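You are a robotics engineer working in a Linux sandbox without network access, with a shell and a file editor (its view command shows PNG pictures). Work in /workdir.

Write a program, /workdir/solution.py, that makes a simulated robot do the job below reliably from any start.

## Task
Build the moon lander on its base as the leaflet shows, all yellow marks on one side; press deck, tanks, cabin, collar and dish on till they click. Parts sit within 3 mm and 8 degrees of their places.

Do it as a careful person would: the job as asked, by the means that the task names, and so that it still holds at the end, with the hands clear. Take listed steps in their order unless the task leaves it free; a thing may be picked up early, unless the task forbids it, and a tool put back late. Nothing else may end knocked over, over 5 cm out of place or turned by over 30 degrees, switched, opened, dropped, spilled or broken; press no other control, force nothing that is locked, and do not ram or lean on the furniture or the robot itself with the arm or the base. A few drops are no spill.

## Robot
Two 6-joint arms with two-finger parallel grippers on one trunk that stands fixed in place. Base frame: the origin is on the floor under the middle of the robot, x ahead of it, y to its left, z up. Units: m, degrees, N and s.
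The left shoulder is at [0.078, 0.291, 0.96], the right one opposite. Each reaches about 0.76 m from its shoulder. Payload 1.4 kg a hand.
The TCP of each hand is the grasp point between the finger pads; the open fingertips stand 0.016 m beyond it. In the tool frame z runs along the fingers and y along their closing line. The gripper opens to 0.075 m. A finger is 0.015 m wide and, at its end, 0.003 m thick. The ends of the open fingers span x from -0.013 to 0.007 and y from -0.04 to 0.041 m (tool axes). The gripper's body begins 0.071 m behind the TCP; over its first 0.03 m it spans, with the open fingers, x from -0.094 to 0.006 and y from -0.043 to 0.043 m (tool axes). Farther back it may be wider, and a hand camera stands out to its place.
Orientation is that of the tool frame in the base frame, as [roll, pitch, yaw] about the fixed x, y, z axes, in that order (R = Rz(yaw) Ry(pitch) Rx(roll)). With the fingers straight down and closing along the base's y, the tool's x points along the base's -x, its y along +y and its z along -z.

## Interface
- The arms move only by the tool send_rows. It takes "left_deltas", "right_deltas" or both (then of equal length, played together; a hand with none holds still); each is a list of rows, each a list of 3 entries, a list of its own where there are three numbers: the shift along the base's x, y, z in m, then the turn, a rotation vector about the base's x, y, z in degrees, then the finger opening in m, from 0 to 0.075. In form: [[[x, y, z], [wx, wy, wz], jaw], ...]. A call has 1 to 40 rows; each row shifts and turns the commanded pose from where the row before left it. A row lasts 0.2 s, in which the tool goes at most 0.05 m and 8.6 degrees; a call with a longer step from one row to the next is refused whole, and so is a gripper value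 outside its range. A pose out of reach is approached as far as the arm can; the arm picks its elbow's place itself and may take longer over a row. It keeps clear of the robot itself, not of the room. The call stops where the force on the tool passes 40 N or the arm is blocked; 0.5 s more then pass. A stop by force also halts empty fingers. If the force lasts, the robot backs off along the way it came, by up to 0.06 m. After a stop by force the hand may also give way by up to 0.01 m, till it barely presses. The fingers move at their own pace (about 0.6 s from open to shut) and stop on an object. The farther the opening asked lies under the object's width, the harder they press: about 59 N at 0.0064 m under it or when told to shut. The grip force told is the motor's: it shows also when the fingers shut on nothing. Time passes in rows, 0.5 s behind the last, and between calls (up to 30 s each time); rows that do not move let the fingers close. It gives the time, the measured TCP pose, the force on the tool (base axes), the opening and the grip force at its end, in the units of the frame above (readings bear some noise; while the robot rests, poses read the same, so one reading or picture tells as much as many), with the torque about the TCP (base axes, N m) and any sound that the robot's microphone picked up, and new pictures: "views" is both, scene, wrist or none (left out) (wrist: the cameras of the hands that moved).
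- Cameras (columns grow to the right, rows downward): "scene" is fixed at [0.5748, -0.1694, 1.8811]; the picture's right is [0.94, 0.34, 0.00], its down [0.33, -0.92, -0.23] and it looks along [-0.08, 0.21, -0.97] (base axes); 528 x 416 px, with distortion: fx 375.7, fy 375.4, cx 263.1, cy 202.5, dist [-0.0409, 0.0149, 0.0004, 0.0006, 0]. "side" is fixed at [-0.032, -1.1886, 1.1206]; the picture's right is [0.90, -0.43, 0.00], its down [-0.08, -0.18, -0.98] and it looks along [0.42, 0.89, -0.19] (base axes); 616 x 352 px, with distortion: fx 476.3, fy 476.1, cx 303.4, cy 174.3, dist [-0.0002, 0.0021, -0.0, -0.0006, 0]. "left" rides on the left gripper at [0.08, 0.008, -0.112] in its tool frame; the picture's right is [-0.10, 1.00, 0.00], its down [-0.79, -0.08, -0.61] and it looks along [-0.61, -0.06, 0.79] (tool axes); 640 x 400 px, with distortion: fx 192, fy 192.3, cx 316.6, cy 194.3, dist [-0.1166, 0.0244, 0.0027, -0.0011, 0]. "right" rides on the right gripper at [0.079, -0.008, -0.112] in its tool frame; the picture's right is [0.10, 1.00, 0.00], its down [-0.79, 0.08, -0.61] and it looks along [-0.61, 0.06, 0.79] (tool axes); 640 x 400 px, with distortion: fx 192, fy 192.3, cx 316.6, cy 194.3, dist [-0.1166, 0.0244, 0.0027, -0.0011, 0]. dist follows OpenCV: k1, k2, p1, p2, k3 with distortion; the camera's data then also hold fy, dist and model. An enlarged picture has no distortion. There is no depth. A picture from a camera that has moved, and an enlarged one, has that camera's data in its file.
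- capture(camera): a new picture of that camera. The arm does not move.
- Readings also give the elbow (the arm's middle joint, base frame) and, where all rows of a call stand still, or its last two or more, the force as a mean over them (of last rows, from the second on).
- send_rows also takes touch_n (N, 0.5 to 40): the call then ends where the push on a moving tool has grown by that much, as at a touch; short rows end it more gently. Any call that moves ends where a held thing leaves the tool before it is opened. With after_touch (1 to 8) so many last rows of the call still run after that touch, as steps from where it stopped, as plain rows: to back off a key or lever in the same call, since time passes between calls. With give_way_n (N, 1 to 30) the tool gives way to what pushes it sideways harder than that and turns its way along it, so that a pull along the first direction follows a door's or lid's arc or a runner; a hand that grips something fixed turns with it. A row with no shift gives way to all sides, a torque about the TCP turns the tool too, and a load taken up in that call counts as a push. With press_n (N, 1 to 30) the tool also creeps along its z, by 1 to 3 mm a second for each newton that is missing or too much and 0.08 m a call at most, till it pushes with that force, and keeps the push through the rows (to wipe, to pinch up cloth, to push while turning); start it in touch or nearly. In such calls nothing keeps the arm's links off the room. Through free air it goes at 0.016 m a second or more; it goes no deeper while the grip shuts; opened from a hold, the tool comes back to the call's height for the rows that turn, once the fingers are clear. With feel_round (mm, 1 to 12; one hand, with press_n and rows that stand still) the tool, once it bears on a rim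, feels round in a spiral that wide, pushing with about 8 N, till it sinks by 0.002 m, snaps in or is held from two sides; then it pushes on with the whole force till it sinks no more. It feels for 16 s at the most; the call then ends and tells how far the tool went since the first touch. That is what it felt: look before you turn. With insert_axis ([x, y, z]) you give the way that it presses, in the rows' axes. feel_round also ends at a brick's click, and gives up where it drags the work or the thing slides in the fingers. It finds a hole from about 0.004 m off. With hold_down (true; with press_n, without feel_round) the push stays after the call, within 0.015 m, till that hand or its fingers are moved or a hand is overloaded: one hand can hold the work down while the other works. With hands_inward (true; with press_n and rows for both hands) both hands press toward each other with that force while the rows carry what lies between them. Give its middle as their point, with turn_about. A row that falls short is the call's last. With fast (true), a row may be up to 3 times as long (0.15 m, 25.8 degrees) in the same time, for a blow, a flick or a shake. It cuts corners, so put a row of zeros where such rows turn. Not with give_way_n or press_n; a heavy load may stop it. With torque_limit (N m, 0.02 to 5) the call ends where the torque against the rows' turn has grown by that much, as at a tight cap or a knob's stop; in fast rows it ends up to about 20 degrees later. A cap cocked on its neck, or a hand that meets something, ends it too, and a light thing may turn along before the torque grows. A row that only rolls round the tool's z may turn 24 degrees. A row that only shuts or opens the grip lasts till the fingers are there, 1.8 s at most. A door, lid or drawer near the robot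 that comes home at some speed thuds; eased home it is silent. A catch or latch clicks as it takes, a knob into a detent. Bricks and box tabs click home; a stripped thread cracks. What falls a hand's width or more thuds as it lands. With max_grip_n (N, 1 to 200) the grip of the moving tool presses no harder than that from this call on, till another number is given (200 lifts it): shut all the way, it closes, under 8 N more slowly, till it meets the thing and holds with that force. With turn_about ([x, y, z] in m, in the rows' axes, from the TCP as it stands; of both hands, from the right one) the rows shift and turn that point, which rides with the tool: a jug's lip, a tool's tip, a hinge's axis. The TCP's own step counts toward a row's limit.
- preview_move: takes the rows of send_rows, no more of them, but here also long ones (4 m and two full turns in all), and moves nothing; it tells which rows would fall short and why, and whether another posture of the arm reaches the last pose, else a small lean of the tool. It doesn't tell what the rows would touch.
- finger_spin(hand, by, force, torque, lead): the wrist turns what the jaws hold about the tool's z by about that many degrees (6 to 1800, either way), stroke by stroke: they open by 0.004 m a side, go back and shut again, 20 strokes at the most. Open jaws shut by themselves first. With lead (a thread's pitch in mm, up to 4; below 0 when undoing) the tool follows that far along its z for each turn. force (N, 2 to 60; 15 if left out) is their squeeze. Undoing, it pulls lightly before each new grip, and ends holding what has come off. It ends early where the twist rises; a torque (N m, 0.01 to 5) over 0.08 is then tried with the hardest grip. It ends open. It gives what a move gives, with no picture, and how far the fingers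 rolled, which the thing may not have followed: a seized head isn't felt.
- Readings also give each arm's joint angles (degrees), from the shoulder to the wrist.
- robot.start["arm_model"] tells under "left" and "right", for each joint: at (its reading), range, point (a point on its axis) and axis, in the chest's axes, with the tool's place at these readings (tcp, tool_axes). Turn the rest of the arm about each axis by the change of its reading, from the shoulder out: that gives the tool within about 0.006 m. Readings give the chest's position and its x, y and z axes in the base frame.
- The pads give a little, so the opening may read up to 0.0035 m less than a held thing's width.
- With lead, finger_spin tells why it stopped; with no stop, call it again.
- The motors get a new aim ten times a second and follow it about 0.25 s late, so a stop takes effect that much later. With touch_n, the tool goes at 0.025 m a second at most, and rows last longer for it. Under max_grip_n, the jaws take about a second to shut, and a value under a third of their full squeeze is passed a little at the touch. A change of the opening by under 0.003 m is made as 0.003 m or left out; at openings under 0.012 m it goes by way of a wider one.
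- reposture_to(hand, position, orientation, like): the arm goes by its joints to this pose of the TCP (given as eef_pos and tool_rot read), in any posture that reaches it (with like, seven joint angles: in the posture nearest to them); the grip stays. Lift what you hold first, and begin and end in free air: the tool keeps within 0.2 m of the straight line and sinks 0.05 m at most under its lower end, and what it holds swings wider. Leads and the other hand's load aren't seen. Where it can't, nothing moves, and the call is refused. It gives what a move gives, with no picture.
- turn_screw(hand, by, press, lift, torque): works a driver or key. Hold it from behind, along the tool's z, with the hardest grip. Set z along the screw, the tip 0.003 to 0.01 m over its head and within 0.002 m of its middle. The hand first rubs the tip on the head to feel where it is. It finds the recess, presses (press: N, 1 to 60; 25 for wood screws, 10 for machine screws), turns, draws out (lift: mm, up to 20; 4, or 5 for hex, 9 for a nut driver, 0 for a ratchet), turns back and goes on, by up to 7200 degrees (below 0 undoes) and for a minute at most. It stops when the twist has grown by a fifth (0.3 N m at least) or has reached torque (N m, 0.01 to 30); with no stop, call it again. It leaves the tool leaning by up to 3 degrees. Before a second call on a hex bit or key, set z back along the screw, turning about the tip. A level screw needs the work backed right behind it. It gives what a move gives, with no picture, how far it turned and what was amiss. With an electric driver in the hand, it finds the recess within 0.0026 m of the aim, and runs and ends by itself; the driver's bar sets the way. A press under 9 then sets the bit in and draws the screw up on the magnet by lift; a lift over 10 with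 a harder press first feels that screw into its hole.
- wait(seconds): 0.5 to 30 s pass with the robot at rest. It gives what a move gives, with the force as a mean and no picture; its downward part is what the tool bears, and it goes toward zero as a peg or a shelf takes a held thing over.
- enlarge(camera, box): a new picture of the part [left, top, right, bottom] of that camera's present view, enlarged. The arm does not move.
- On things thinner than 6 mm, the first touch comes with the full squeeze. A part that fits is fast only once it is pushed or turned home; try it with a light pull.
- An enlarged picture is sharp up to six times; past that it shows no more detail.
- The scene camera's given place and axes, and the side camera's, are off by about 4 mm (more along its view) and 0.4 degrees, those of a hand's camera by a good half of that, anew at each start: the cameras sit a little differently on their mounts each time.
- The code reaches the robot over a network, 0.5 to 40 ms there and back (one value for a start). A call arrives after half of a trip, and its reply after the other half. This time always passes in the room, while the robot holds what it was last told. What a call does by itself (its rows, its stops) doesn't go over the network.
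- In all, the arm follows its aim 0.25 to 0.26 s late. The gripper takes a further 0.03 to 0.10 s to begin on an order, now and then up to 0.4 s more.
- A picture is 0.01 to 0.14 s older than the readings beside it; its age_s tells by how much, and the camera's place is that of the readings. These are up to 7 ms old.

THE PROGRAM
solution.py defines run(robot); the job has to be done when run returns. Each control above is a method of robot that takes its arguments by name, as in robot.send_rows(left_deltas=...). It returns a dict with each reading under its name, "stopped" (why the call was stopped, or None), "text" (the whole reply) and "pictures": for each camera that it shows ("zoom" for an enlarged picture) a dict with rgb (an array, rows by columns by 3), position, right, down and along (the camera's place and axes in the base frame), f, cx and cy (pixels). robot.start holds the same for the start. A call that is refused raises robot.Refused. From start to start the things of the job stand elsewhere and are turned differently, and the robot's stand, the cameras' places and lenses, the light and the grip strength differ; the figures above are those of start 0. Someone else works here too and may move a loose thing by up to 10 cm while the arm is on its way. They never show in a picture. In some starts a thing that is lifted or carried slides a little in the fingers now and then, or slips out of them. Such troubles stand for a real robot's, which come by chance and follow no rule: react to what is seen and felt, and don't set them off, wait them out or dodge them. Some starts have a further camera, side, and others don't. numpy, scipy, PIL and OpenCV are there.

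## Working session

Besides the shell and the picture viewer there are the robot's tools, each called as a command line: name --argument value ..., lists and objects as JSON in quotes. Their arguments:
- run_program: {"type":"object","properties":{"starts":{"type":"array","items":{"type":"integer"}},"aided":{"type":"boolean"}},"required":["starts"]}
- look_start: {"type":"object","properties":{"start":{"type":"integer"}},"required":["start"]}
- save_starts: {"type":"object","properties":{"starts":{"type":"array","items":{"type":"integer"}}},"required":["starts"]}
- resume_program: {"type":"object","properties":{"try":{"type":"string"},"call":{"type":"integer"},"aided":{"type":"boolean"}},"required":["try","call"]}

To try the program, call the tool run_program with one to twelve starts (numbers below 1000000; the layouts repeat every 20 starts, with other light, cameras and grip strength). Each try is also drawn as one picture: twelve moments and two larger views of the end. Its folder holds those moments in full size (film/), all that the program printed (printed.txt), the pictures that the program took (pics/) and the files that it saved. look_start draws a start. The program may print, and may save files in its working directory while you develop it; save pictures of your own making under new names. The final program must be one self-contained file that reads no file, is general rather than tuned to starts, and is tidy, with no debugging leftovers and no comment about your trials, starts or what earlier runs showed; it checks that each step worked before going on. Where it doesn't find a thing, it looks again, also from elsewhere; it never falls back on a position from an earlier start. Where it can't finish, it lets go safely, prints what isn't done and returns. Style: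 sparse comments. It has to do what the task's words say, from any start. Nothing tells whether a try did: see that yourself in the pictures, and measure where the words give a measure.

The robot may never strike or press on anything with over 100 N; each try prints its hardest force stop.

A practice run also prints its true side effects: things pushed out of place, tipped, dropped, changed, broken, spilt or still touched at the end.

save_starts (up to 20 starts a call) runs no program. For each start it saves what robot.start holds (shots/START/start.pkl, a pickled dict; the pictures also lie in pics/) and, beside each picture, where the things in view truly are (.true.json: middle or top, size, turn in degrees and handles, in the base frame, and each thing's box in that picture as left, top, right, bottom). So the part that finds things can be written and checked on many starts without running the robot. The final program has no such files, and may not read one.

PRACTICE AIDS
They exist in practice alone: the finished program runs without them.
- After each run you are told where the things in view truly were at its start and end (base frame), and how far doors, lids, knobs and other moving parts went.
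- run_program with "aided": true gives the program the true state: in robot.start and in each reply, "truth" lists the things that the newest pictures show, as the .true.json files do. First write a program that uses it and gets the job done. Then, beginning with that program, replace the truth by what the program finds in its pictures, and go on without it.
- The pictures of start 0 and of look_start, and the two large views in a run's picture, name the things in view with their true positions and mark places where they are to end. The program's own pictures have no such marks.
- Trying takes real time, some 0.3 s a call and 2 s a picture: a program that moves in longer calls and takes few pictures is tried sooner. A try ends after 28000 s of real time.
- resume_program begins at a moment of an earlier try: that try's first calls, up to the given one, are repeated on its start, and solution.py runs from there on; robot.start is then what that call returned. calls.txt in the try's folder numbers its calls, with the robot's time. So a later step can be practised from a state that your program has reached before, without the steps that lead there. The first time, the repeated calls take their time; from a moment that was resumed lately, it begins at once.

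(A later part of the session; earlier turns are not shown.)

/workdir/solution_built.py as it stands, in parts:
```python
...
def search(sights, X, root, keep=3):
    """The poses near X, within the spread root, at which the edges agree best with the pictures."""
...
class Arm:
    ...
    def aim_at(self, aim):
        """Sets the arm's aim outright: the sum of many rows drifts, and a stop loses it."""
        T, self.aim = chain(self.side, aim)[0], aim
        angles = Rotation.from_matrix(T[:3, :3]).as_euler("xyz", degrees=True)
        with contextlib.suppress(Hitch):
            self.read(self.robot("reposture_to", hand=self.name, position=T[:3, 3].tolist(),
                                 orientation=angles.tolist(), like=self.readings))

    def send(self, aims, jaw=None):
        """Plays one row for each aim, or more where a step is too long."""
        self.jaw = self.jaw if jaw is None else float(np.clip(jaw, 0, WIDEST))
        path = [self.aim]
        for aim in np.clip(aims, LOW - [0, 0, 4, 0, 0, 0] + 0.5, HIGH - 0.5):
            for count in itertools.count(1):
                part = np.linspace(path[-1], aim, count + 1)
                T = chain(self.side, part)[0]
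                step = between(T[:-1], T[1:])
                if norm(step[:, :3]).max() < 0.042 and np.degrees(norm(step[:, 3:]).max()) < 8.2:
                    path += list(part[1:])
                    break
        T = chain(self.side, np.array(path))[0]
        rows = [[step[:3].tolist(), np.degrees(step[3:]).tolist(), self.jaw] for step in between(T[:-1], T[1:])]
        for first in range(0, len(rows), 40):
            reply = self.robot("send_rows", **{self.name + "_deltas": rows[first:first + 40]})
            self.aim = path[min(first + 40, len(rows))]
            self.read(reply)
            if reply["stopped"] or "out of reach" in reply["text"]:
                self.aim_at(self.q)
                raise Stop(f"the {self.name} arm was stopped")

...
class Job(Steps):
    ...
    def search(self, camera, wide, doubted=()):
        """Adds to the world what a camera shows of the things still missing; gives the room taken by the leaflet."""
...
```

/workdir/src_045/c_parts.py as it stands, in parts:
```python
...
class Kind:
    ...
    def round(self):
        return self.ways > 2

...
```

```bash
cd /workdir && ls runs/046_start143/pics runs/047_start143/pics; python - <<'E'
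import cv2,glob,numpy as np
ims=[]
for r in ('046','047','049'):
    for c in ('left','right'):
        f=sorted(glob.glob(f'runs/{r}_start143/pics/*_{c}.png'))[-1]
        im=cv2.imread(f)[110:310,200:440]
        ims.append(np.clip(cv2.resize(im,None,fx=2.6,fy=2.6,interpolation=cv2.INTER_CUBIC)*1.6,0,255).astype(np.uint8))
cv2.imwrite('v/a.png',np.hstack([np.vstack(ims[i:i+2]) for i in (0,2,4)]))
E
sed -n 1,273p src/g_plan.py
```

```text
runs/046_start143/pics:
389_left.json
389_left.png
390_right.json
390_right.png
391_scene.json
391_scene.png
392_side.json
392_side.png

runs/047_start143/pics:
391_left.json
391_left.png
392_right.json
392_right.png
393_scene.json
393_scene.png
394_side.json
394_side.png


# ---------------------------------------------------------------- planning

HOVER = 0.035
SLACKS = ((0.011, 0.0), (0.007, 0.3), (0.004, 1.1), (0.0025, 2.8))
LETTING_GO = ((0.0035, 0.0), (0.0017, 1.5))
SETTING_DOWN, HANDING_OVER = 4.0, 5.0


def awkward(q):
    """The cost of postures that come near the ends of the joints."""
    room = np.minimum(q - LOW, HIGH - q)
    cost = 2 * (np.maximum(1 - room / [10, 15, 32, 18, 55, 18], 0) ** 2).sum(-1)
    return np.where((room > 0).all(-1), cost, np.inf)


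def access(arm, T, width, things, slacks, rise=HOVER, force=0.0):
    """The cost of bringing the tool down to each pose and shutting it there, and the opening with which to do it."""
    shape = T.shape[:-2]
    T, width = T.reshape(-1, 4, 4), np.broadcast_to(width, shape).ravel()
    q = arm.joints_for(T)
    reach = np.maximum(awkward(q), awkward(arm.joints_for(shifted(T, rise * EZ))))
    live = np.flatnonzero(np.isfinite(reach))
    if force and len(live):
        pressing = q[live] + windup(arm.side, q[live], T[live, :3, 3], -force * EZ)
        reach[live] = np.maximum(reach[live], awkward(pressing) / 2)
    ways = np.linspace(0, rise, 3)[:, None, None] * np.tile(EZ, (len(T), 1))
    shut, cost, opening = np.zeros(len(T)), np.full(len(T), np.inf), width.copy()
    shut[live] = crowding(T[live], width[live], things, ways[:1, live])
    for slack, extra in slacks:
        live = np.flatnonzero(reach + extra + np.maximum(shut, 1.0) < cost)
        wide = np.minimum(width[live] + 2 * slack, WIDEST)
        new = reach[live] + extra + np.maximum(shut[live], crowding(T[live], wide, things, ways[:, live]))
        better = new < cost[live]
        cost[live[better]], opening[live[better]] = new[better], wide[better]
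    return cost.reshape(shape), opening.reshape(shape)


def backed(T, by=HOVER):
    return shifted(T, -by * T[..., :3, 2])


@functools.cache
def meeting_poses():
    """Poses in the air between the arms at which a part may change hands."""
    R = Rotation.random(2400, random_state=0).as_matrix()
    return frame(R, np.array([[0.36, 0, 0.98], [0.42, 0, 0.98], [0.42, 0, 1.04]])[np.arange(len(R)) % 3])


def meeting_costs(side, grip):
    """For each meeting pose, the cost for an arm of holding the part there and of backing away."""
    T = meeting_poses() @ grip.T
    balls = hand_at(T, WIDEST, SIDES == 0) - RADII[SIDES == 0, None]
    free = (balls[..., 2].min(1) > 0.9) & (balls[..., 0].min(1) > 0.18)
    cost = np.maximum(awkward(posture(side, T)), awkward(posture(side, backed(T))))
    return np.where(free, cost + (side * T[:, 1, 2] - 1) ** 2 / 2, np.inf).astype(np.float32)


def sharing_costs(kind, held, offered):
    """The cost of taking a part with each offered grip while the other hand holds it."""
    T, width = np.array([g.T for g in offered]), np.array([g.width for g in offered])
    ways = -np.linspace(0, HOVER, 3)[:, None, None] * T[:, :3, 2]
    other = [Thing(shape, U) for shape, U in hand_shapes(held.T, held.width + 0.008)]
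    cost = crowding(T, width + 0.012, other, ways, 0.003, 0.012) / 2
    live = np.flatnonzero(np.isfinite(cost))
    cost[live] += crowding(T[live], width[live] + 0.012, [Thing(kind.shape, np.eye(4))], ways[:, live])
    eyes = apply(T[live], EYE[None])[:, 0] + ways[::2, live]
    for target, extra in ((T[live, :3, 3], 3.0), (kind.shape.centre[None], 1.0)):
        cost[live] += extra * hidden(eyes, target, other).sum(0)
    return cost


@functools.cache
def meetings(kind):
    """The grips with which a hand can take the part in the air, and what is known of them beforehand."""
    spins = kind.spins[::max(kind.ways // 4, 1)]
    offered = [Grip(S @ g.T, g.width, g.cost, g.firm) for S in spins for g in kind.grips]
    costs = {side: np.array([meeting_costs(side, g) for g in offered]) for side in (-1, 1)}
    pairs = {side: np.array([(costs[side][k] + costs[-side]).min(1) for k in range(len(kind.grips))]) for side in costs}
    sharing = np.array([sharing_costs(kind, g, offered) for g in kind.grips])
    return offered, costs, {side: pairs[side] + sharing for side in pairs}


def vantage(arm, holder, seat, world):
    """The pose from which the free arm sees best what the holder cannot: how far from its camera the part is."""
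    part, T = holder.part, raised(seat, holder.part.kind.peg + 0.003)
    bearing, slope, aside, distance = np.array(list(itertools.product(
        range(-120, 121, 12), (8, 18, 30, 45), (-30, 0, 30), (0.27, 0.33, 0.4)))).T
    R = turn(EZ, bearing + aside) @ turn(EY, slope + 12) @ FLANGE
    eyes = T[:3, 3] - distance[:, None] * (turn(EZ, bearing) @ turn(EY, slope) @ EX)
    poses = frame(R, eyes - R @ arm.mount[:3, 3])
    q = arm.joints_for(poses)
    cost = np.where(eyes[:, 2] > world.mat.T[2, 3] + 0.11, awkward(q) + abs(aside) / 150 - 4 * distance, np.inf)
    live = np.flatnonzero(cost < 2)
    things = world.things(part) + arm_things(holder, holder.nearest(seat @ holder.grip.T))
    things += arm_things(holder, holder.nearest(raised(T, HOVER) @ holder.grip.T))
    still = np.zeros((1, len(live), 3))
    cost[live] += crowding(poses[live], np.full(len(live), arm.width), things, still, 0.05, 0.09)
    cost[live[gaps(forearm(arm.side, q[live]), np.zeros(5), things, 0.09).min(1) < 0.09]] = np.inf
    sight = unit(T[:3, 3] - apply(T @ holder.grip.T, holder.mount[:3, 3]))
    blockers = [(shape, U, MM) for shape, U in hand_shapes(T @ holder.grip.T, holder.width)]
    blockers += [(thing.shape, thing.T, 0) for thing in [world.base] + world.fitted()]
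    lens, best = copy.copy(arm.lens), (-1, None)
    for k in np.argsort(cost)[:min(150, np.sum(cost < 2))]:
        lens.T = poses[k] @ arm.mount
        index, uv, normal = visible_edges(lens, part.shape, T, blockers, 0.7)
        points = part.shape.points[index]
        across = np.sum((lens.pixels(apply(T, points) + MM * sight) - uv) * normal, 1)
        shown = across ** 2 @ np.exp(-norm(points) / 0.04)
        best = max(best, (np.log(shown + 1e-6) - cost[k], poses[k]), key=lambda pair: pair[0])
    log("  vantage", round(best[0], 1), np.sum(cost < 2), best[1] is not None and np.round(arm.joints_for(best[1])))  #DEV
    return best[1]


@dataclass
class Move:
    """One step for a part: the grip is in the axes of the part at its pose T."""
    verb: str
    cost: float
    arm: Arm = None
    T: np.ndarray = None
    grip: Grip = None
    opening: float = WIDEST
    seat: int = None


class Plan:
    """The cheapest way to a seat from every grip, setting the part down or handing it over where needed.
    A part whose turn has not come is only put aside, away from those that are due."""

    def __init__(self, world, arms, part, failed, due):
        self.world, self.arms, self.part, self.kind, self.failed = world, arms, part, part.kind, failed
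        self.aside = part.kind.name not in due
        self.shunned = [other.centre for other in world.loose(due) + [part]] * self.aside
        self.things, self.others = world.things(part), [other for other in world.loose() if other is not part]
        self.grips = np.array([g.T for g in self.kind.grips])
        self.widths, self.costs, firm = np.array([(g.width, g.cost, g.firm) for g in self.kind.grips]).T
        self.value = {arm: np.full(len(firm), np.inf) for arm in arms}
        if not self.aside:
            self.numbers, seats = zip(*world.seats(self.kind).items())
            self.seats = np.array(seats)[:, None] @ self.kind.spins
            points = apply(self.seats[:, 0], self.kind.shape.sample(200))
            self.covering = gaps(points, np.zeros(points.shape[1]), self.others, 0.001) < 0.001
            for arm in arms:
                cost, _ = self.fitting(arm, self.grips[firm > 0], self.widths[firm > 0])
                self.value[arm][firm > 0] = cost.min((0, 1))
        self.places, self.regrips, self.handing, self.pinching = [], None, False, False

    def blamed(self, arm, T):
        """An extra cost for poses of the tool like those at which a move has failed."""
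        cost = np.zeros(T.shape[:-2])
        for who, U in self.failed:
            if who is arm:
                apart = T - U
                cost += 2 * np.exp(-norm(apart[..., :3, 3]) / 0.03 - norm(norm(apart[..., :3, :3])) / 0.6)
        return cost

    def fitting(self, arm, grips, widths):
        T = self.seats[:, :, None] @ grips
        cost, opening = access(arm, T, widths, self.things, LETTING_GO, self.kind.peg + 0.025, 28 * self.kind.clicks)
        live = np.isfinite(cost)
        eyes, mouths = apply(T[live], EYE[None])[:, 0], np.broadcast_to(self.seats[:, :, None], T.shape)[live][:, :3, 3]
        cost[live] += 2 * hidden(eyes + self.kind.peg * EZ, mouths + (self.kind.peg + 0.002) * EZ, self.things)
        cost[self.covering.any(1)] = np.inf
        return cost + self.blamed(arm, T) + self.blamed(arm, grips), opening

    def reaching(self, arm, places, grips, widths):
        """Costs and openings by place, spin and grip for a part that lies in each place."""
        held = self.kind.spins[:, None] @ grips
        cost = np.full((len(places),) + held.shape[:2], np.inf)
        opening, floor = cost.copy(), self.world.table.corners[:, 2].max() - self.world.table.give
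        for rest in np.unique(places[:, 2].round(4), axis=0):
            same = np.flatnonzero((places[:, 2].round(4) == rest).all(1))
            T, width = (places[same[0]] @ held).reshape(-1, 4, 4), np.tile(widths, len(held))
            k = np.flatnonzero((T[:, 2, 2] < -0.3) & ((hand_at(T, width)[..., 2] - RADII).min(1) > floor))
            ways = np.linspace(0, HOVER, 3)[:, None, None] * np.tile(EZ, (len(k), 1))
            lying = Thing(self.kind.shape, places[same[0]])
            own = crowding(T[k], np.minimum(width[k] + 0.008, WIDEST), [lying], ways, easy=0.003)
            k, own = k[np.isfinite(own)], own[np.isfinite(own)]
            tools = places[same, None] @ held.reshape(-1, 4, 4)[k]
            found, wide = access(arm, tools, width[k], self.things, SLACKS)
            index = (same[:, None],) + np.unravel_index(k, held.shape[:2])
            cost[index], opening[index] = found + own + 2 * T[k, 2, 1] ** 2 + self.blamed(arm, tools), wide
        return cost, opening

    def widen(self):
        """Adds the next sort of detour; tells whether there was one left."""
        if self.regrips is None:
            clearings = self.world.clearings(self.part, self.shunned)
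            for point, yaw in itertools.product(clearings, range(0, 360, 360 if self.kind.round else 15)):
                R = turn(EZ, yaw) @ self.kind.rests[0]
                foot = np.r_[(R @ self.kind.shape.centre)[:2], (self.kind.shape.corners @ R[2]).min()]
                self.places.append(frame(R, point - foot))
            self.places = np.array(self.places).reshape(-1, 4, 4)
            self.regrips = {arm: self.reaching(arm, self.places, self.grips, self.widths)[0].min(1)
                            for arm in self.arms}
        elif not self.handing:
            self.handing = True
        else:
            self.pinching, was = True, self.pinching
            return not was
        for _ in range(4):
            self.onward = np.min([self.regrips[arm] + self.costs + (0 if self.aside else self.value[arm])
                                  for arm in self.arms], (0, 2))
            for arm, other in (self.arms, self.arms[::-1]):
                down = (self.regrips[arm] + self.onward[:, None]).min(0, initial=np.inf) + SETTING_DOWN
                self.value[arm] = np.minimum(self.value[arm], down)
                if self.handing:
                    over = meetings(self.kind)[2][arm.side] + self.taken(other)
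                    self.value[arm] = np.minimum(self.value[arm], over.min(1) + HANDING_OVER)
        return True

    def taken(self, arm):
        return np.resize(self.value[arm] + self.costs, len(meetings(self.kind)[0]))

    def grasps(self, arm, grips, onward):
        """Ways to pick the part up with these grips, the cheapest first."""
        T, (poses, widths, costs) = self.part.T, (np.array(v) for v in zip(*((g.T, g.width, g.cost) for g in grips)))
        cost, opening = (v[0] for v in self.reaching(arm, T[None], poses, widths))
        cost += costs + onward
        tools = (T @ self.kind.spins[:, None] @ poses)[np.isfinite(cost)]
        targets = np.stack([tools[:, :3, 3], np.broadcast_to(self.part.centre + 0.003 * EZ, (len(tools), 3))])
        cost[np.isfinite(cost)] += 1.2 * hidden(apply(tools, EYE[None])[:, 0], targets, self.things).sum(0)
        for spin, k in zip(*np.unravel_index(np.argsort(cost, None)[:np.isfinite(cost).sum()], cost.shape)):
            yield Move("pick", cost[spin, k], arm, T @ self.kind.spins[spin], grips[k], opening[spin, k])

    def picks(self):
        for arm in self.arms:
            yield from itertools.islice(self.grasps(arm, self.kind.grips, self.value[arm]), 1)
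            for move in itertools.islice(self.grasps(arm, self.kind.spare_grips, 0), 6 * self.pinching):
                yield replace(move, cost=move.cost + min(way.cost for way in self.onwards(arm, move.grip)))

    def onwards(self, arm, grip):
        if grip.firm and not self.aside:
            cost, opening = self.fitting(arm, grip.tipped([0, -2.5, 2.5]), [grip.width])
            k = np.unravel_index((cost + [0, 1.5, 1.5]).argmin(), cost.shape)
            yield Move("fit", cost[k], arm, self.seats[k[:2]], grip, opening[k], self.numbers[k[0]])
        if len(self.places):
            tipped = grip.tipped([0, -6, 6, -13, 13])
            cost, opening = self.reaching(arm, self.places, tipped, [grip.width] * 5)
            cost += self.onward[:, None, None] + SETTING_DOWN + [0, 1.5, 1.5, 4, 4]
            k = np.unravel_index(cost.argmin(), cost.shape)
            place = self.places[k[0]] @ self.kind.spins[k[1]]
            yield Move("set down", cost[k], arm, place, replace(grip, T=tipped[k[2]]), opening[k])
        if self.handing:
            other = self.arms[self.arms[0] is arm]
            offered, costs, _ = meetings(self.kind)
            cost = costs[other.side] + meeting_costs(arm.side, grip)
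            cost = cost + (sharing_costs(self.kind, grip, offered) + self.taken(other) + HANDING_OVER)[:, None]
            k, at = np.unravel_index(np.argpartition(cost, 400, None)[:400], cost.shape)
            cost[k, at] += self.blamed(other, meeting_poses()[at] @ np.array([offered[i].T for i in k]))
            k, at = np.unravel_index(cost.argmin(), cost.shape)
            yield Move("hand over", cost[k, at], other, meeting_poses()[at], offered[k], offered[k].width + 0.012)

    def next_move(self, holder=None):
        while True:
            moves = self.onwards(holder, holder.grip) if holder else self.picks()
            best = min(moves, key=lambda move: move.cost, default=Move("", np.inf))
            enough = 3 + SETTING_DOWN * (1 + (self.regrips is not None)) + 3 * (holder is None)
            if best.cost < enough or not self.widen():
                return best if np.isfinite(best.cost) else None

    def blockers(self):
        """What lies on the part's seats, or else the fewest neighbours without which it could be picked up."""
        if not self.aside and self.covering.any(1).all():
            return list(itertools.compress(self.others, self.covering.any(0)))
        near = sorted(self.others, key=lambda other: norm(other.centre - self.part.centre))[:4]
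        for some in itertools.chain(*(itertools.combinations(near, count) for count in (1, 2, 3, 4))):
            self.things = self.world.things(self.part, *some)
            if any(np.isfinite(move.cost) for move in self.picks()):
                return some
        return ()
```

View /workdir/v/a.png

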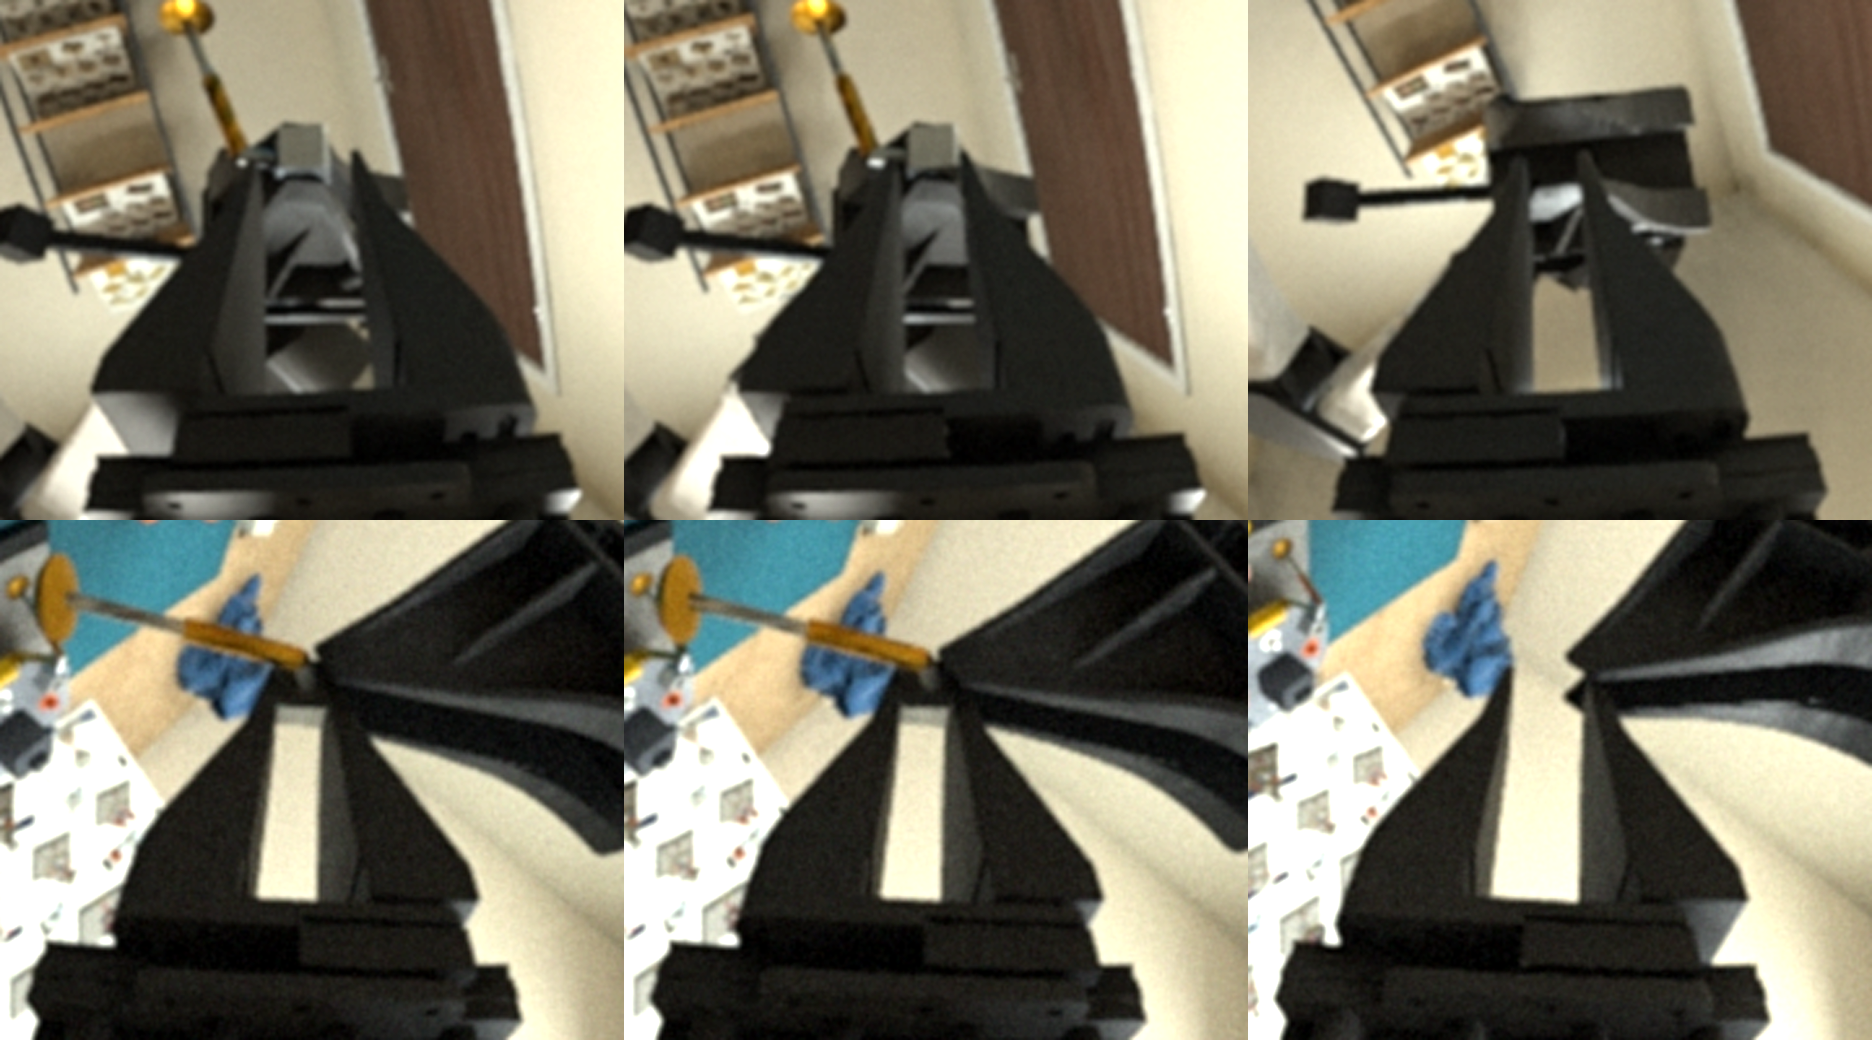

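```bash
cd /workdir && sed -n 1,159p src/f_world.py
```

```text
# ---------------------------------------------------------------- the room

@dataclass(eq=False)
class Thing:
    """Something in the room. A part has a kind and, once it is fitted, the number of its seat.
    Plans may cut into the ground by its give; the hand is then kept that much higher."""
    shape: Shape
    T: np.ndarray
    kind: Kind = None
    seat: int = None
    give: float = 0.0

    @property
    def corners(self):
        return apply(self.T, self.shape.corners)

    @property
    def centre(self):
        return apply(self.T, self.shape.centre)

    def off(self, T):
        """By how much the part's middle is shifted, and the part turned, at another pose."""
        turned = angle(self.T[:3, 2], T[:3, 2]) if self.kind.round else np.degrees(norm(between(self.T, T)[3:]))
        return np.array([norm(apply(T, self.shape.centre) - self.centre), turned])


def in_place(shift, degrees):
    return shift < 0.003 and degrees < 8


def box_thing(low, high, T=np.eye(4)):
    (x, y, _), (a, b, _) = np.add(high, low) / 2 / MM, np.subtract(high, low) / 2 / MM
    s = Shape(100.0)
    s.block("wood", a, b, low[2] / MM, high[2] / MM, x=x, y=y)
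    return Thing(s.finish(), T)


def gaps(balls, radii, things, far):
    """The least gap between each set of balls and each thing, up to far."""
    sets, reach = balls.reshape(-1, len(radii), 3), radii[:, None] + far
    out = np.full((len(sets), len(things)), far)
    low, high = (sets - reach).min(1), (sets + reach).max(1)
    for k, thing in enumerate(things):
        corners = thing.corners
        a, b = corners.min(0), corners.max(0)
        rows = np.flatnonzero(((low < b) & (high > a)).all(1))
        if len(rows):
            near = sets[rows]
            i, j = np.nonzero(((near > a - reach) & (near < b + reach)).all(2))
            np.minimum.at(out[:, k], rows[i], thing.shape.distance(apply(inv(thing.T), near[i, j])) - radii[j])
    return out.reshape(balls.shape[:-2] + (len(things),))


def arm_things(arm, q):
    """The room that an arm's hand and forearm take up in a posture."""
    hand = [Thing(*item) for item in hand_shapes(arm.pose_at(q), arm.width)]
    return hand + [Thing(LINK, frame(p=point)) for point in forearm(arm.side, q)]


def hidden(eyes, targets, things):
    """Whether something lies between each eye and its target."""
    points = targets[..., None, :] + (eyes - targets)[..., None, :] * np.linspace(0.12, 1, 16)[:, None]
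    return (gaps(points, np.zeros(16), things, 0.002) < 0.002).any(-1)


def crowding(T, opening, things, ways, least=0.0008, easy=0.006):
    """The cost of having the hand at each pose, and on its way there, among the things."""
    cost, give = np.zeros(len(T)), [thing.give for thing in things]
    for first in range(0, len(T), 150):
        some = slice(first, first + 150)
        balls = hand_at(T[some], opening[some])
        gap = np.minimum(gaps(balls[None] + ways[:, some, None], RADII, things, easy).min(0) + give, easy)
        cost[some] = np.where(gap < least, np.inf, 2 * (1 - gap / easy) ** 2).sum(1)
    return cost


class World:
    """What is known of the table: its fixtures, the parts, and what merely is in the way."""

    def __init__(self, mat, base=None, rack=None):
        self.mat, self.base, self.rack = mat, base, rack
        self.table = box_thing((-0.3, -1, -0.1), (1, 1, MAT.low[2]), mat.T)
        self.mat.give = self.table.give = 0.002
        self.room = [self.table, box_thing((-0.2, -0.43, 0.7), (0.165, 0.43, 0.885)),
                     box_thing((-1, 0.7, -0.1), (1, 0.9, 1), mat.T)]
        self.parts, self.clutter, self.doubted, self.askew = [], [], [], []

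    @property
    def fixtures(self):
        return [thing for thing in (self.mat, self.base, self.rack) if thing]

    def things(self, *but):
        return [t for t in self.fixtures + self.parts + self.clutter + self.room if t not in but]

    def loose(self, names=KINDS):
        return [part for part in self.parts if part.seat is None and part.kind.name in names]

    def fitted(self, names=KINDS):
        return [part for part in self.parts if part.seat is not None and part.kind.name in names]

    def above_ground(self, T, opening):
        """The tool's pose, raised where it would touch the mat or the table."""
        return raised(T, 0.001 - gaps(hand_at(T, opening), RADII, [self.mat, self.table], 0.001).min())

    def missing(self, names):
        return sum(len(KINDS[name].seats) for name in names) - len(self.loose(names) + self.fitted(names))

    def carrier(self, kind):
        return self.base if kind.carrier == "base" else next(iter(self.fitted([kind.carrier])), None)

    def seats(self, kind):
        """The poses of the free seats for a kind of part, by their numbers."""
        carrier, taken = self.carrier(kind), [part.seat for part in self.fitted([kind.name])]
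        return {k: carrier.T @ T for k, T in enumerate(kind.seats) if carrier and k not in taken}

    def follow_base(self, view):
        """Finds the base again; if it has been pushed, so has all that is built on it."""
        built = [self.base] + self.fitted()
        sight = Sight(view, BASE, [(part.shape, part.T, 0.0) for part in built[1:]])
        found = seek([sight], self.base.T, spread(8, 5)[:, [0, 1, 5]])
        log("  NOTE base", round(found.score, 2), np.round(between(self.base.T, found.T) / MM, 1))  #DEV
        if found.score > 0.4 and norm(apply(found.T, BASE.corners) - self.base.corners).max() > 0.002:
            push = found.T @ inv(self.base.T)
            for thing in built:
                thing.T = push @ thing.T

    def settle_found(self):
        """Counts parts as fitted that are found on their seats and need no click, unless they were just seen askew."""
        for part in self.loose():
            kind = part.kind
            for (k, T), spin in itertools.product(self.seats(kind).items(), kind.spins):
                if not kind.clicks and (kind, k) not in self.askew and in_place(*part.off(T @ spin)):
                    part.T, part.seat = T @ spin, k
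        self.askew = []

    def unseat(self, part):
        self.askew.append((part.kind, part.seat))
        part.seat = None

    def clearings(self, part, shunned=(), count=10):
        """Points of the mat, well apart and away from the shunned ones, that have room for the part."""
        span = norm((part.shape.corners - part.shape.centre) @ part.kind.rests[0][:2].T).max()
        inset = min(span + 0.004, 0.042)
        x, y = np.meshgrid(*(np.arange(inset - half, half - inset, 0.008) for half in MAT.high[:2]))
        points = apply(self.mat.T, np.stack([x, y, 0 * x], -1).reshape(-1, 3))
        room = np.full(len(points), span + 0.05)
        for thing in self.things(part, self.mat, *self.room):
            outline = cv2.convexHull(thing.corners[:, :2].astype(np.float32))
            near = np.flatnonzero(norm((points - thing.centre)[:, :2]) < thing.shape.radius + room)
            room[near] = np.minimum(room[near], [-cv2.pointPolygonTest(outline, p, True) for p in points[near, :2]])
        merit, chosen = np.where(room > span + 0.005, room - 0.03 * points[:, 0], -np.inf), []
        for point in shunned:
            merit[norm(points - point) < 0.1 + span] -= 0.1
        while len(chosen) < count and np.isfinite(merit.max()):
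            chosen.append(points[merit.argmax()])
            merit[norm(points - chosen[-1]) < 0.085] = -np.inf
        return chosen
```

```bash
cd /workdir && cat src/c_parts.py; python - <<'E'
import glob,re,collections
D=collections.defaultdict(list)
for f in sorted(glob.glob('runs/0[1-4]*/out.txt')):
    if int(f[5:8])<19: continue
    cur=None;last=None
    for l in open(f):
        m=re.search(r'== (.*?) (pick|hand over|fit|set down) (left|right)',l)
        if m: cur=m.group(1),m.group(2)
        m=re.search(r'closed on (\S+) of (\S+)',l)
        if m and cur:
            w,g=float(m.group(1)),float(m.group(2))
            D[cur+((last if cur[1]=='hand over' else 0),g)].append(round(w-g,1));last=g
for k in sorted(D,key=str): 
    v=sorted(D[k]);print(k,len(v),v if len(v)<12 else (v[:3],v[len(v)//2],v[-5:]))
E
```

```text
# ---------------------------------------------------------------- the hand and its grips, in tool axes

FINGER = line((16, -4.7, 2.9, 0), (-10.6, -29.7, 7.5, 0.8), (-36, -58, 18, 3.1), (-47, -80, 22, 4), (-59, -94, 22, 4.5))
PAD, EYE = line((-1, 0, 10), (80, 0, -112)) * MM
WIDEST = 0.075


def finger_shape(side):
    s = Shape()
    rings = [line((6.7, 0, z), (6.7, side * thick, z), (back, side * thick, z), (back, side * recess, z))[::side]
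             for z, back, thick, recess in FINGER]
    for upper, lower in zip(rings[1:], rings):
        s.loft("dark", upper, lower, creases=False)
    return s.finish()


def palm_shape():
    s = Shape(5.0)
    s.block("dark", 52, 48, -88, -56, x=-44)
    s.lathe("dark", (36, -230), (36, -88), n=8, x=-44)
    return s.finish()


def camera_shape():
    s = Shape(5.0)
    s.block("dark", 44, 6, -131, -119, x=36)
    s.block("dark", 13, 21, -137, -111, x=89)
    return s.finish()


def link_shape():
    s = Shape(100.0)
    s.lathe("white", (30, -62), (65, -27), (65, 27), (30, 62), n=10)
    return s.finish()


def hand_balls():
    """Balls that fill the hand: centre, radius and the side to which each moves with the opening."""
    balls, z = [], 14.6
    while z > -52:
        back, thick = (np.interp(-z, -FINGER[:, 0], FINGER[:, k]) for k in (1, 2))
        r = thick / 2
        for x, side in itertools.product(np.linspace(back + r, 6.7 - r, int((6.7 - back) / (1.9 * r)) + 2), (-1, 1)):
            balls.append((x, side * r, z, r, side))
        z -= 1.6 * r
    for z, side in itertools.product(range(-8, -50, -5), (-1, 1)):
        thick = np.interp(-z, -FINGER[:, 0], FINGER[:, 2])
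        balls += [(4.9, side * y, z, 2, side) for y in (1.8, thick - 1.8)]
    balls += [(x, y, -70, 17, 0) for x in (-82, -56, -31, -6) for y in (-33, -11, 11, 33)]
    balls += [(-90, 11 * side, -54, 7, side) for side in (-1, 1)]
    balls += [(x, 0, -125, 9, 0) for x in (0, 20, 40, 60)] + [(89, y, -124, 17, 0) for y in (-8, 8)]
    balls += [(-44, 0, -110, 34, 0), (-44, 0, -170, 56, 0)]
    balls = np.array(balls)
    return balls[:, :3] * MM, balls[:, 3] * MM, balls[:, 4]


FINGERS = {side: finger_shape(side) for side in (-1, 1)}
PALM, CAMERA, LINK = palm_shape(), camera_shape(), link_shape()
BALLS, RADII, SIDES = hand_balls()


def hand_shapes(T, opening):
    return [(shape, T @ frame(p=side * opening / 2 * EY)) for side, shape in FINGERS.items()] + [(PALM, T), (CAMERA, T)]


def hand_at(T, opening, some=slice(None)):
    """Centres of the hand's balls for tool poses T."""
    local = BALLS[some] + np.asarray(opening)[..., None, None] / 2 * SIDES[some, None] * EY
    return local @ np.swapaxes(T[..., :3, :3], -1, -2) + T[..., None, :3, 3]


@dataclass
class Grip:
    """The tool's pose in a part's axes; a firm grip is one with which the part can be fitted."""
    T: np.ndarray
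    width: float
    cost: float = 0.0
    firm: bool = True

    @property
    def least(self):
        """The least opening that can be read while the part is held."""
        return max(self.width - 0.0045, 0.0003)

    def tipped(self, degrees):
        """The tool's poses when it is tipped about the line between its pads."""
        return self.T @ frame(turn(EY, degrees), PAD) @ frame(p=-PAD)


def leaning(closing, down, lean):
    return turn(closing, -lean) @ np.stack([np.cross(closing, down), closing, down], 1)


LEANS = (-30, -20, -10, 0, 8, 16, 23, 29, 35, 40, 45, 50)
STEEP = (-135, -120, -105, -90, -75, -62, -52, -44, -37, 58, 68, 79, 90, 105, 120, 135)


def grips_from_above(width, headings, floors, leans=LEANS, cost=0.0, back=0.0):
    """Grips across the part's axis with the fingertips down to each floor; higher floors cost more."""
    grips = []
    for spin, (k, floor), lean in itertools.product(headings, enumerate(floors), leans):
        R = leaning(turn(EZ, spin) @ EY, -EZ, lean)
        tips = (line((6.7, 0, 16), (-4.7, 0, 16)) * MM - PAD) @ R[2]
        T = frame(R, turn(EZ, spin) @ [-back * MM, 0, floor * MM - tips.min()] - R @ PAD)
        grips.append(Grip(T, width * MM, cost + 0.4 * k + min(((lean - 15) / 45) ** 2, 2), abs(lean) < 60))
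    return grips


def grips_around(centre, closing, down, width, leans, cost=0.0, firm=False):
    """Grips at a point, with the hand either way round."""
    grips = []
    for side, lean in itertools.product((1, -1), leans):
        R = leaning(side * unit(closing), unit(down), lean)
        T = frame(R, np.multiply(centre, MM) - R @ PAD)
        grips.append(Grip(T, width * MM, cost + ((lean - 10) / 45) ** 2, firm))
    return grips


def across(centre, width, axis=EZ, count=6):
    """Ways to pinch a round piece."""
    return [(centre, swing(EZ, axis) @ turn(EZ, 180 * k / count) @ EY, width) for k in range(count)]


def leg_pinches():
    strut = [across(KNEE + share * (ANKLE - KNEE), width, ANKLE - KNEE) for share, width in ((0.3, 5.9), (0.68, 4.1))]
    return sum(strut, [((0, 0, 6.9), EY, 15.7), ((0, 0, 6.9), EZ, 13.75)] + across(ANKLE - EZ, 20))


def leg_grips():
    strut = unit(ANKLE - KNEE)
    grips = grips_from_above(15.7, (0, 180), (3,))
    grips += grips_from_above(20.2, (45, 135, 225, 315), (3,), LEANS[6:], 1.5)
    grips += grips_from_above(15.7, (90, 270), (7,), LEANS[8:], 2.0, 3.4)
    grips += grips_around((0, 1, 6.9), EZ, -EY, 13.75, (0, 15, 30, 42), 0.3)
    for (share, width), roll in itertools.product(((0.3, 5.9), (0.68, 4.1)), (0, 20, -20, 60, 120, 180, -60, -90, 90)):
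        down = turn(strut, roll) @ -EY
        grips += grips_around(KNEE + share * (ANKLE - KNEE) - 1.5 * down, np.cross(down, strut), down, width,
                              (-15, 5, 25, 40) if abs(roll) <= 20 else (5, 30), 0.5 * (roll != 0))
    return grips


def wing_grips():
    grips = grips_from_above(17.8, (0, 180), (3,))
    grips += grips_from_above(21.8, (45, 135, 225, 315), (5,), LEANS[6:], 1.5, 2.5)
    grips += grips_from_above(15.8, (90, 270), (6,), LEANS[7:], 1.0, 3.5)
    for side in (-1, 1):
        grips += grips_around((36, -13 * side, 1), EZ, (-0.4, side, 0), 2, (-15, 10), 1.5, True)
    return grips


# ---------------------------------------------------------------- parts and their places

@dataclass(eq=False)
class Kind:
    """A sort of part: the ways round it fits, what carries it, its seats there and the height of their peg.
    Where its grips are of no use, it is pinched from any side: at a point, along a line, over a width."""
    name: str
    shape: Shape
    ways: int
    carrier: str
    seats: list
    peg: float
    clicks: bool
    grips: list
    pinches: list
    rests: list = field(default_factory=lambda: [np.eye(3)])

    @property
    def round(self):
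        return self.ways > 2

    @property
    def marked(self):
        return self.name in ("deck", "cabin")

    @property
    def spins(self):
        return frame(turn(EZ, np.arange(self.ways) * 360 / self.ways))

    def spare_grips(self):
        return [Grip(frame(R, np.multiply(centre, MM) - R @ (PAD + off * MM)), width * MM, 2 + norm(off) / 5, False)
                for centre, closing, width in self.pinches for side in (1, -1)
                for off in line((0, 0, 0), (0, 0, 2.5), (4.5, 0, 1))
                for R in leaning(side * closing, swing(EZ, closing) @ EX, np.arange(0, 360, 10))]


def seat(z, out=0, spin=0):
    return frame(turn(EZ, spin)) @ frame(p=np.array([out, 0, z]) * MM)


def tank_kind(colour, spin):
    grips = grips_from_above(26.1, (0,), (4, 9, 13)) + grips_from_above(26.1, (0,), (5,), STEEP)
    grips += grips_around((0, 0, 14), EZ, EX, 28, (0,), 1.5)
    return Kind(colour + " tank", tank_shape(colour), 24, "deck", [seat(11.9, 40, spin + a) for a in (0, 180)],
                8 * MM, True, grips, [((0, 0, 13), EY, 26.1), ((0, 0, 14), EZ, 28)], [np.eye(3), turn(EY, 93)])


MAT, BASE, RACK = mat_shape(), base_shape(), rack_shape()
KINDS = {kind.name: kind for kind in (
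    Kind("rover", rover_shape(), 2, "base", [frame(turn(EZ, 90), (-0.077, 0, 0.016))], 5.4 * MM, False,
         grips_from_above(34, (90,), (4, 7)) + grips_from_above(16, (0,), (10.5,), cost=0.7),
         [((0, 0, 10), EX, 34), ((0, 0, 13.5), EY, 16), ((0, 0, 9), EZ, 18)]),
    Kind("bell", bell_shape(), 24, "base", [seat(24)], 49.7 * MM, False, grips_from_above(30.2, (0,), (24,)),
         [((0, 0, 29), EY, 30.2)]),
    Kind("deck", deck_shape(), 1, "base", [seat(58.3)], 15.4 * MM, True,
         grips_from_above(33.8, (0, 90, 180, 270), (22,))
         + grips_from_above(43.6, (45, 135, 225, 315), (22,), LEANS[5:], 2.0), across((0, 0, 32), 33.8, count=2)),
    Kind("leg", leg_shape(), 1, "deck", [seat(12.1, 52, a) for a in (45, 135, 225, 315)], 9.6 * MM, False,
         leg_grips(), leg_pinches(), [turn(EX, 91.5), np.eye(3)]),
    tank_kind("white", 0),
    tank_kind("orange", 90),
    Kind("cabin", cabin_shape(), 1, "deck", [seat(41.75)], 9.25 * MM, True,
         grips_from_above(54.2, [a for a in range(0, 360, 30) if a % 180], (8, 14), LEANS[2:]),
         across((0, 0, 20), 54.2, count=12)),
    Kind("wing", wing_shape(), 1, "cabin", [seat(4.76, 41.05, a) for a in (90, 270)], 11.2 * MM, False,
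         wing_grips(), [((0, 0, 7), EY, 17.8), ((0, 0, 7), EZ, 13.75)]),
    Kind("collar", collar_shape(), 24, "cabin", [seat(40)], 6.85 * MM, True,
         grips_from_above(28.2, (0,), (2.5,), LEANS + STEEP), [((0, 0, 7), EY, 28.2)]),
    Kind("dish", dish_shape(), 24, "collar", [seat(13.15)], 8.05 * MM, True,
         grips_from_above(38, (0,), (11,), LEANS + STEEP),
         [((0, 0, 19), EY, 38), ((0, 0, 6), EY, 20)], [np.eye(3), turn(EY, 61)]))}
FIXTURES = Kind("base", BASE, 1, "", [], 0, False, [], []), Kind("rack", RACK, 2, "", [], 0, False, [], [])
STEPS = (("rover", "bell"), ("deck",), ("leg",), ("white tank", "orange tank"), ("cabin",), ("wing",), ("collar",),
         ("dish",))
('bell', 'pick', 0, 30.2) 42 ([-1.9, -1.9, -1.9], -1.6, [-1.4, -1.3, -1.2, -1.2, -1.1])
('cabin', 'pick', 0, 54.2) 62 ([-1.2, -1.2, -1.2], -1.1, [-0.9, -0.9, -0.9, 0.8, 0.9])
('collar', 'hand over', 28.2, 28.2) 1 [-1.6]
('collar', 'pick', 0, 28.2) 41 ([-1.8, -1.7, -1.7], -1.5, [-1.3, -1.2, -1.2, -1.1, -1.0])
('deck', 'pick', 0, 33.8) 34 ([-0.7, -0.7, -0.7], -0.5, [-0.4, -0.4, -0.4, -0.4, -0.3])
('deck', 'pick', 0, 43.6) 8 [-0.6, -0.5, -0.5, -0.4, -0.4, -0.4, -0.4, -0.4]
('dish', 'pick', 0, 38.0) 41 ([-1.7, -1.6, -1.6], -1.3, [-1.0, -1.0, -0.9, -0.9, -0.9])
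('leg', 'fit', 0, 15.7) 6 [-1.1, -1.1, -1.0, -0.5, -0.5, -0.3]
('leg', 'fit', 0, 20.2) 4 [-1.3, -1.3, -1.1, -1.1]
('leg', 'hand over', 15.7, 4.1) 1 [0.7]
('leg', 'hand over', 20.0, 15.7) 1 [-0.3]
('leg', 'hand over', 20.2, 5.9) 1 [-1.1]
('leg', 'hand over', 4.1, 15.7) 39 ([-0.9, -0.9, -0.8], -0.5, [-0.3, -0.3, -0.2, -0.2, -0.2])
('leg', 'hand over', 4.1, 20.2) 8 [-1.1, -1.1, -1.1, -1.1, -1.0, -1.0, -0.8, -0.8]
('leg', 'hand over', 5.9, 15.7) 13 ([-1.0, -1.0, -0.6], -0.5, [-0.4, -0.4, -0.4, -0.3, -0.3])
('leg', 'hand over', 5.9, 20.2) 1 [-1.1]
('leg', 'pick', 0, 13.8) 23 ([-0.7, -0.6, -0.6], -0.4, [-0.4, -0.4, -0.4, -0.3, -0.1])
('leg', 'pick', 0, 15.7) 98 ([-15.7, -1.3, -1.1], -0.8, [-0.3, -0.3, -0.3, -0.3, -0.2])
('leg', 'pick', 0, 20.0) 2 [-1.8, -1.7]
('leg', 'pick', 0, 20.2) 7 [-1.1, -1.0, -1.0, -0.9, -0.8, -0.6, -0.5]
('leg', 'pick', 0, 4.1) 81 ([-4.1, -1.6, -1.5], -1.1, [0.8, 0.9, 1.2, 1.3, 1.5])
('leg', 'pick', 0, 5.9) 27 ([-1.1, -1.1, -1.1], -1.0, [-0.6, -0.5, -0.5, -0.4, -0.3])
('orange tank', 'hand over', 26.1, 26.1) 5 [-1.8, -1.7, -1.3, -1.1, -1.1]
('orange tank', 'pick', 0, 26.1) 84 ([-1.9, -1.8, -1.7], -1.3, [-1.1, -1.1, -1.0, -1.0, -1.0])
('rover', 'fit', 0, 34.0) 1 [-0.1]
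('rover', 'pick', 0, 16.0) 3 [-1.4, -1.2, -1.0]
('rover', 'pick', 0, 34.0) 41 ([-1.2, -1.1, -1.1], -0.9, [-0.7, -0.7, -0.7, -0.7, -0.7])
('white tank', 'hand over', 26.1, 26.1) 1 [-1.6]
('white tank', 'hand over', 28.0, 26.1) 3 [-1.7, -1.5, -1.1]
('white tank', 'pick', 0, 26.1) 84 ([-2.3, -2.2, -2.1], -1.4, [-1.1, -1.1, -1.1, -1.1, -1.1])
('white tank', 'pick', 0, 28.0) 3 [-0.7, -0.7, -0.6]
('wing', 'fit', 0, 2.0) 2 [-0.9, -0.5]
('wing', 'hand over', 15.8, 2.0) 2 [-0.9, -0.6]
('wing', 'hand over', 17.8, 2.0) 29 ([-1.0, -1.0, -1.0], -0.9, [-0.8, -0.8, -0.8, -0.8, -0.7])
('wing', 'pick', 0, 15.8) 2 [-0.9, -0.8]
('wing', 'pick', 0, 17.8) 92 ([-0.8, -0.8, -0.8], -0.5, [-0.4, -0.4, -0.4, -0.4, -0.4])
```

```bash
cd /workdir && cat runs/045_start146/printed.txt | head; tail -1 runs/045_start146/calls.txt; python bp.py 045_start146 1080 1330 | awk '{printf "%s | ", $0}' | sed 's/send_rows/S/g; s/reposture_to/R/g' | fold -w 250; grep -h "heard" runs/0[234]*/out.txt | sed 's/.*heard/heard/' | sed 's/[0-9.]\+/N/g' | cut -c1-80 | sort | uniq -c | sort -rn | head -20
```

```text
Trying again: the right camera does not show the white tank
Trying again: the wing is not where it was
Trying again: the collar does not go home
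Trying again: the collar does not go home
Trying again: the right camera does not show what it should
Trying again: the right arm was stopped
Trying again: there is no way on with the collar
Trying again: there is no way on with the collar
Trying again: there is no way on with the collar
Trying again: there is no way on with the collar
1944 2082.8 s enlarge
 | 785 1080.0 S  p365 p366  | 788 1083.0 S   | 789 1084.6 S   | 790 1086.2 S  p367 p368  | 793 1088.5 S   | 794 1089.7 S   | 795 1091.4 S   | 796 1097.8 S   | 797 1104.6 S   | 798 1112.1 S   | 799 1112.9 R  p369 p370  | 802 1114.6 S   | 803 1115.8 S 
  | 804 1117.5 S   | 805 1124.3 S  p371 p372 p373 p374 p375 p376 p377 p378 p379 p380 p381 p382 p383 p384 p385 p386 p387  | 823 1138.2 S   | 824 1138.9 R  p388 p389  | 827 1141.2 S   | 828 1143.0 S  p390  | 830 1144.6 S   | 831 1145.8 S   | 832 1147.5
 S  p391  | 834 1153.8 S   | 835 1154.6 R  p392  | 837 1161.3 S   | 838 1162.1 R  p393 p394 p395  | 842 1165.0 S  p396 p397  | 845 1166.8 S  p398 p399  | 848 1169.7 S  p400 p401  | 851 1172.0 S   | 852 1172.8 S  p402 p403  | 855 1175.0 S   | 856 1176
.4 S   | 857 1178.2 S  p404 p405  | 860 1184.0 S   | 861 1191.2 S   | 862 1191.9 R  p406 p407  | 865 1194.2 S   | 866 1196.1 S  p408  | 868 1197.7 S   | 869 1198.9 S   | 870 1200.6 S  p409  | 872 1206.5 S   | 873 1207.2 R  p410 p411  | 876 1209.8 S  
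 | 877 1211.6 S   | 878 1213.5 S   | 879 1214.7 S   | 880 1216.4 S   | 881 1223.2 S   | 882 1224.0 R  p412 p413  | 885 1226.4 S   | 886 1228.2 S  p414  | 888 1229.8 S   | 889 1231.0 S   | 890 1232.7 S  p415  | 892 1235.5 S   | 893 1236.2 R  p416 p417
  | 896 1238.9 S   | 897 1240.7 S   | 898 1242.6 S   | 899 1243.8 S   | 900 1245.5 S   | 901 1247.1 S   | 902 1247.8 R  p418 p419  | 905 1250.3 S   | 906 1252.0 S  p420  | 908 1253.7 S   | 909 1255.0 S   | 910 1256.8 S  p421  | 912 1258.5 S   | 913 1
259.2 R  p422 p423  | 916 1262.0 S   | 917 1263.7 S   | 918 1265.7 S   | 919 1266.8 S   | 920 1268.5 S   | 921 1270.1 S   | 922 1270.9 R  p424 p425  | 925 1273.3 S   | 926 1275.0 S  p426  | 928 1276.7 S   | 929 1278.3 S   | 930 1279.8 S   | 931 1281.
0 S   | 932 1282.7 S  p427  | 934 1291.2 S   | 935 1292.0 R  p428  | 937 1298.0 S   | 938 1298.7 R  p429 p430 p431  | 942 1301.3 S  p432 p433  | 945 1303.2 S  p434 p435  | 948 1305.2 S  p436 p437  | 951 1307.3 S  p438 p439  | 954 1309.1 S  p440 p441 
 | 957 1311.0 S  p442 p443  | 960 1313.0 S  p444 p445  | 963 1315.0 S  p446 p447  | 966 1317.0 S  p448 p449  | 969 1318.9 S  p450 p451  | 972 1320.9 S  p452 p453  | 975 1322.8 S  p454 p455  | 978 1325.1 S  p456 p457  | 981 1327.3 S   | 982 1330.0 S  
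|     263 heard: snap']
      1 heard: thud']
      1 heard: thud', 'stopped in row N (right hand): the held thing left the tool; the 
      1 heard: snap', 'stopped in row N (left hand): the force on the tool passed its li
      1 heard: snap', 'stopped in row N (left hand): the arm was blocked; the commanded 
```

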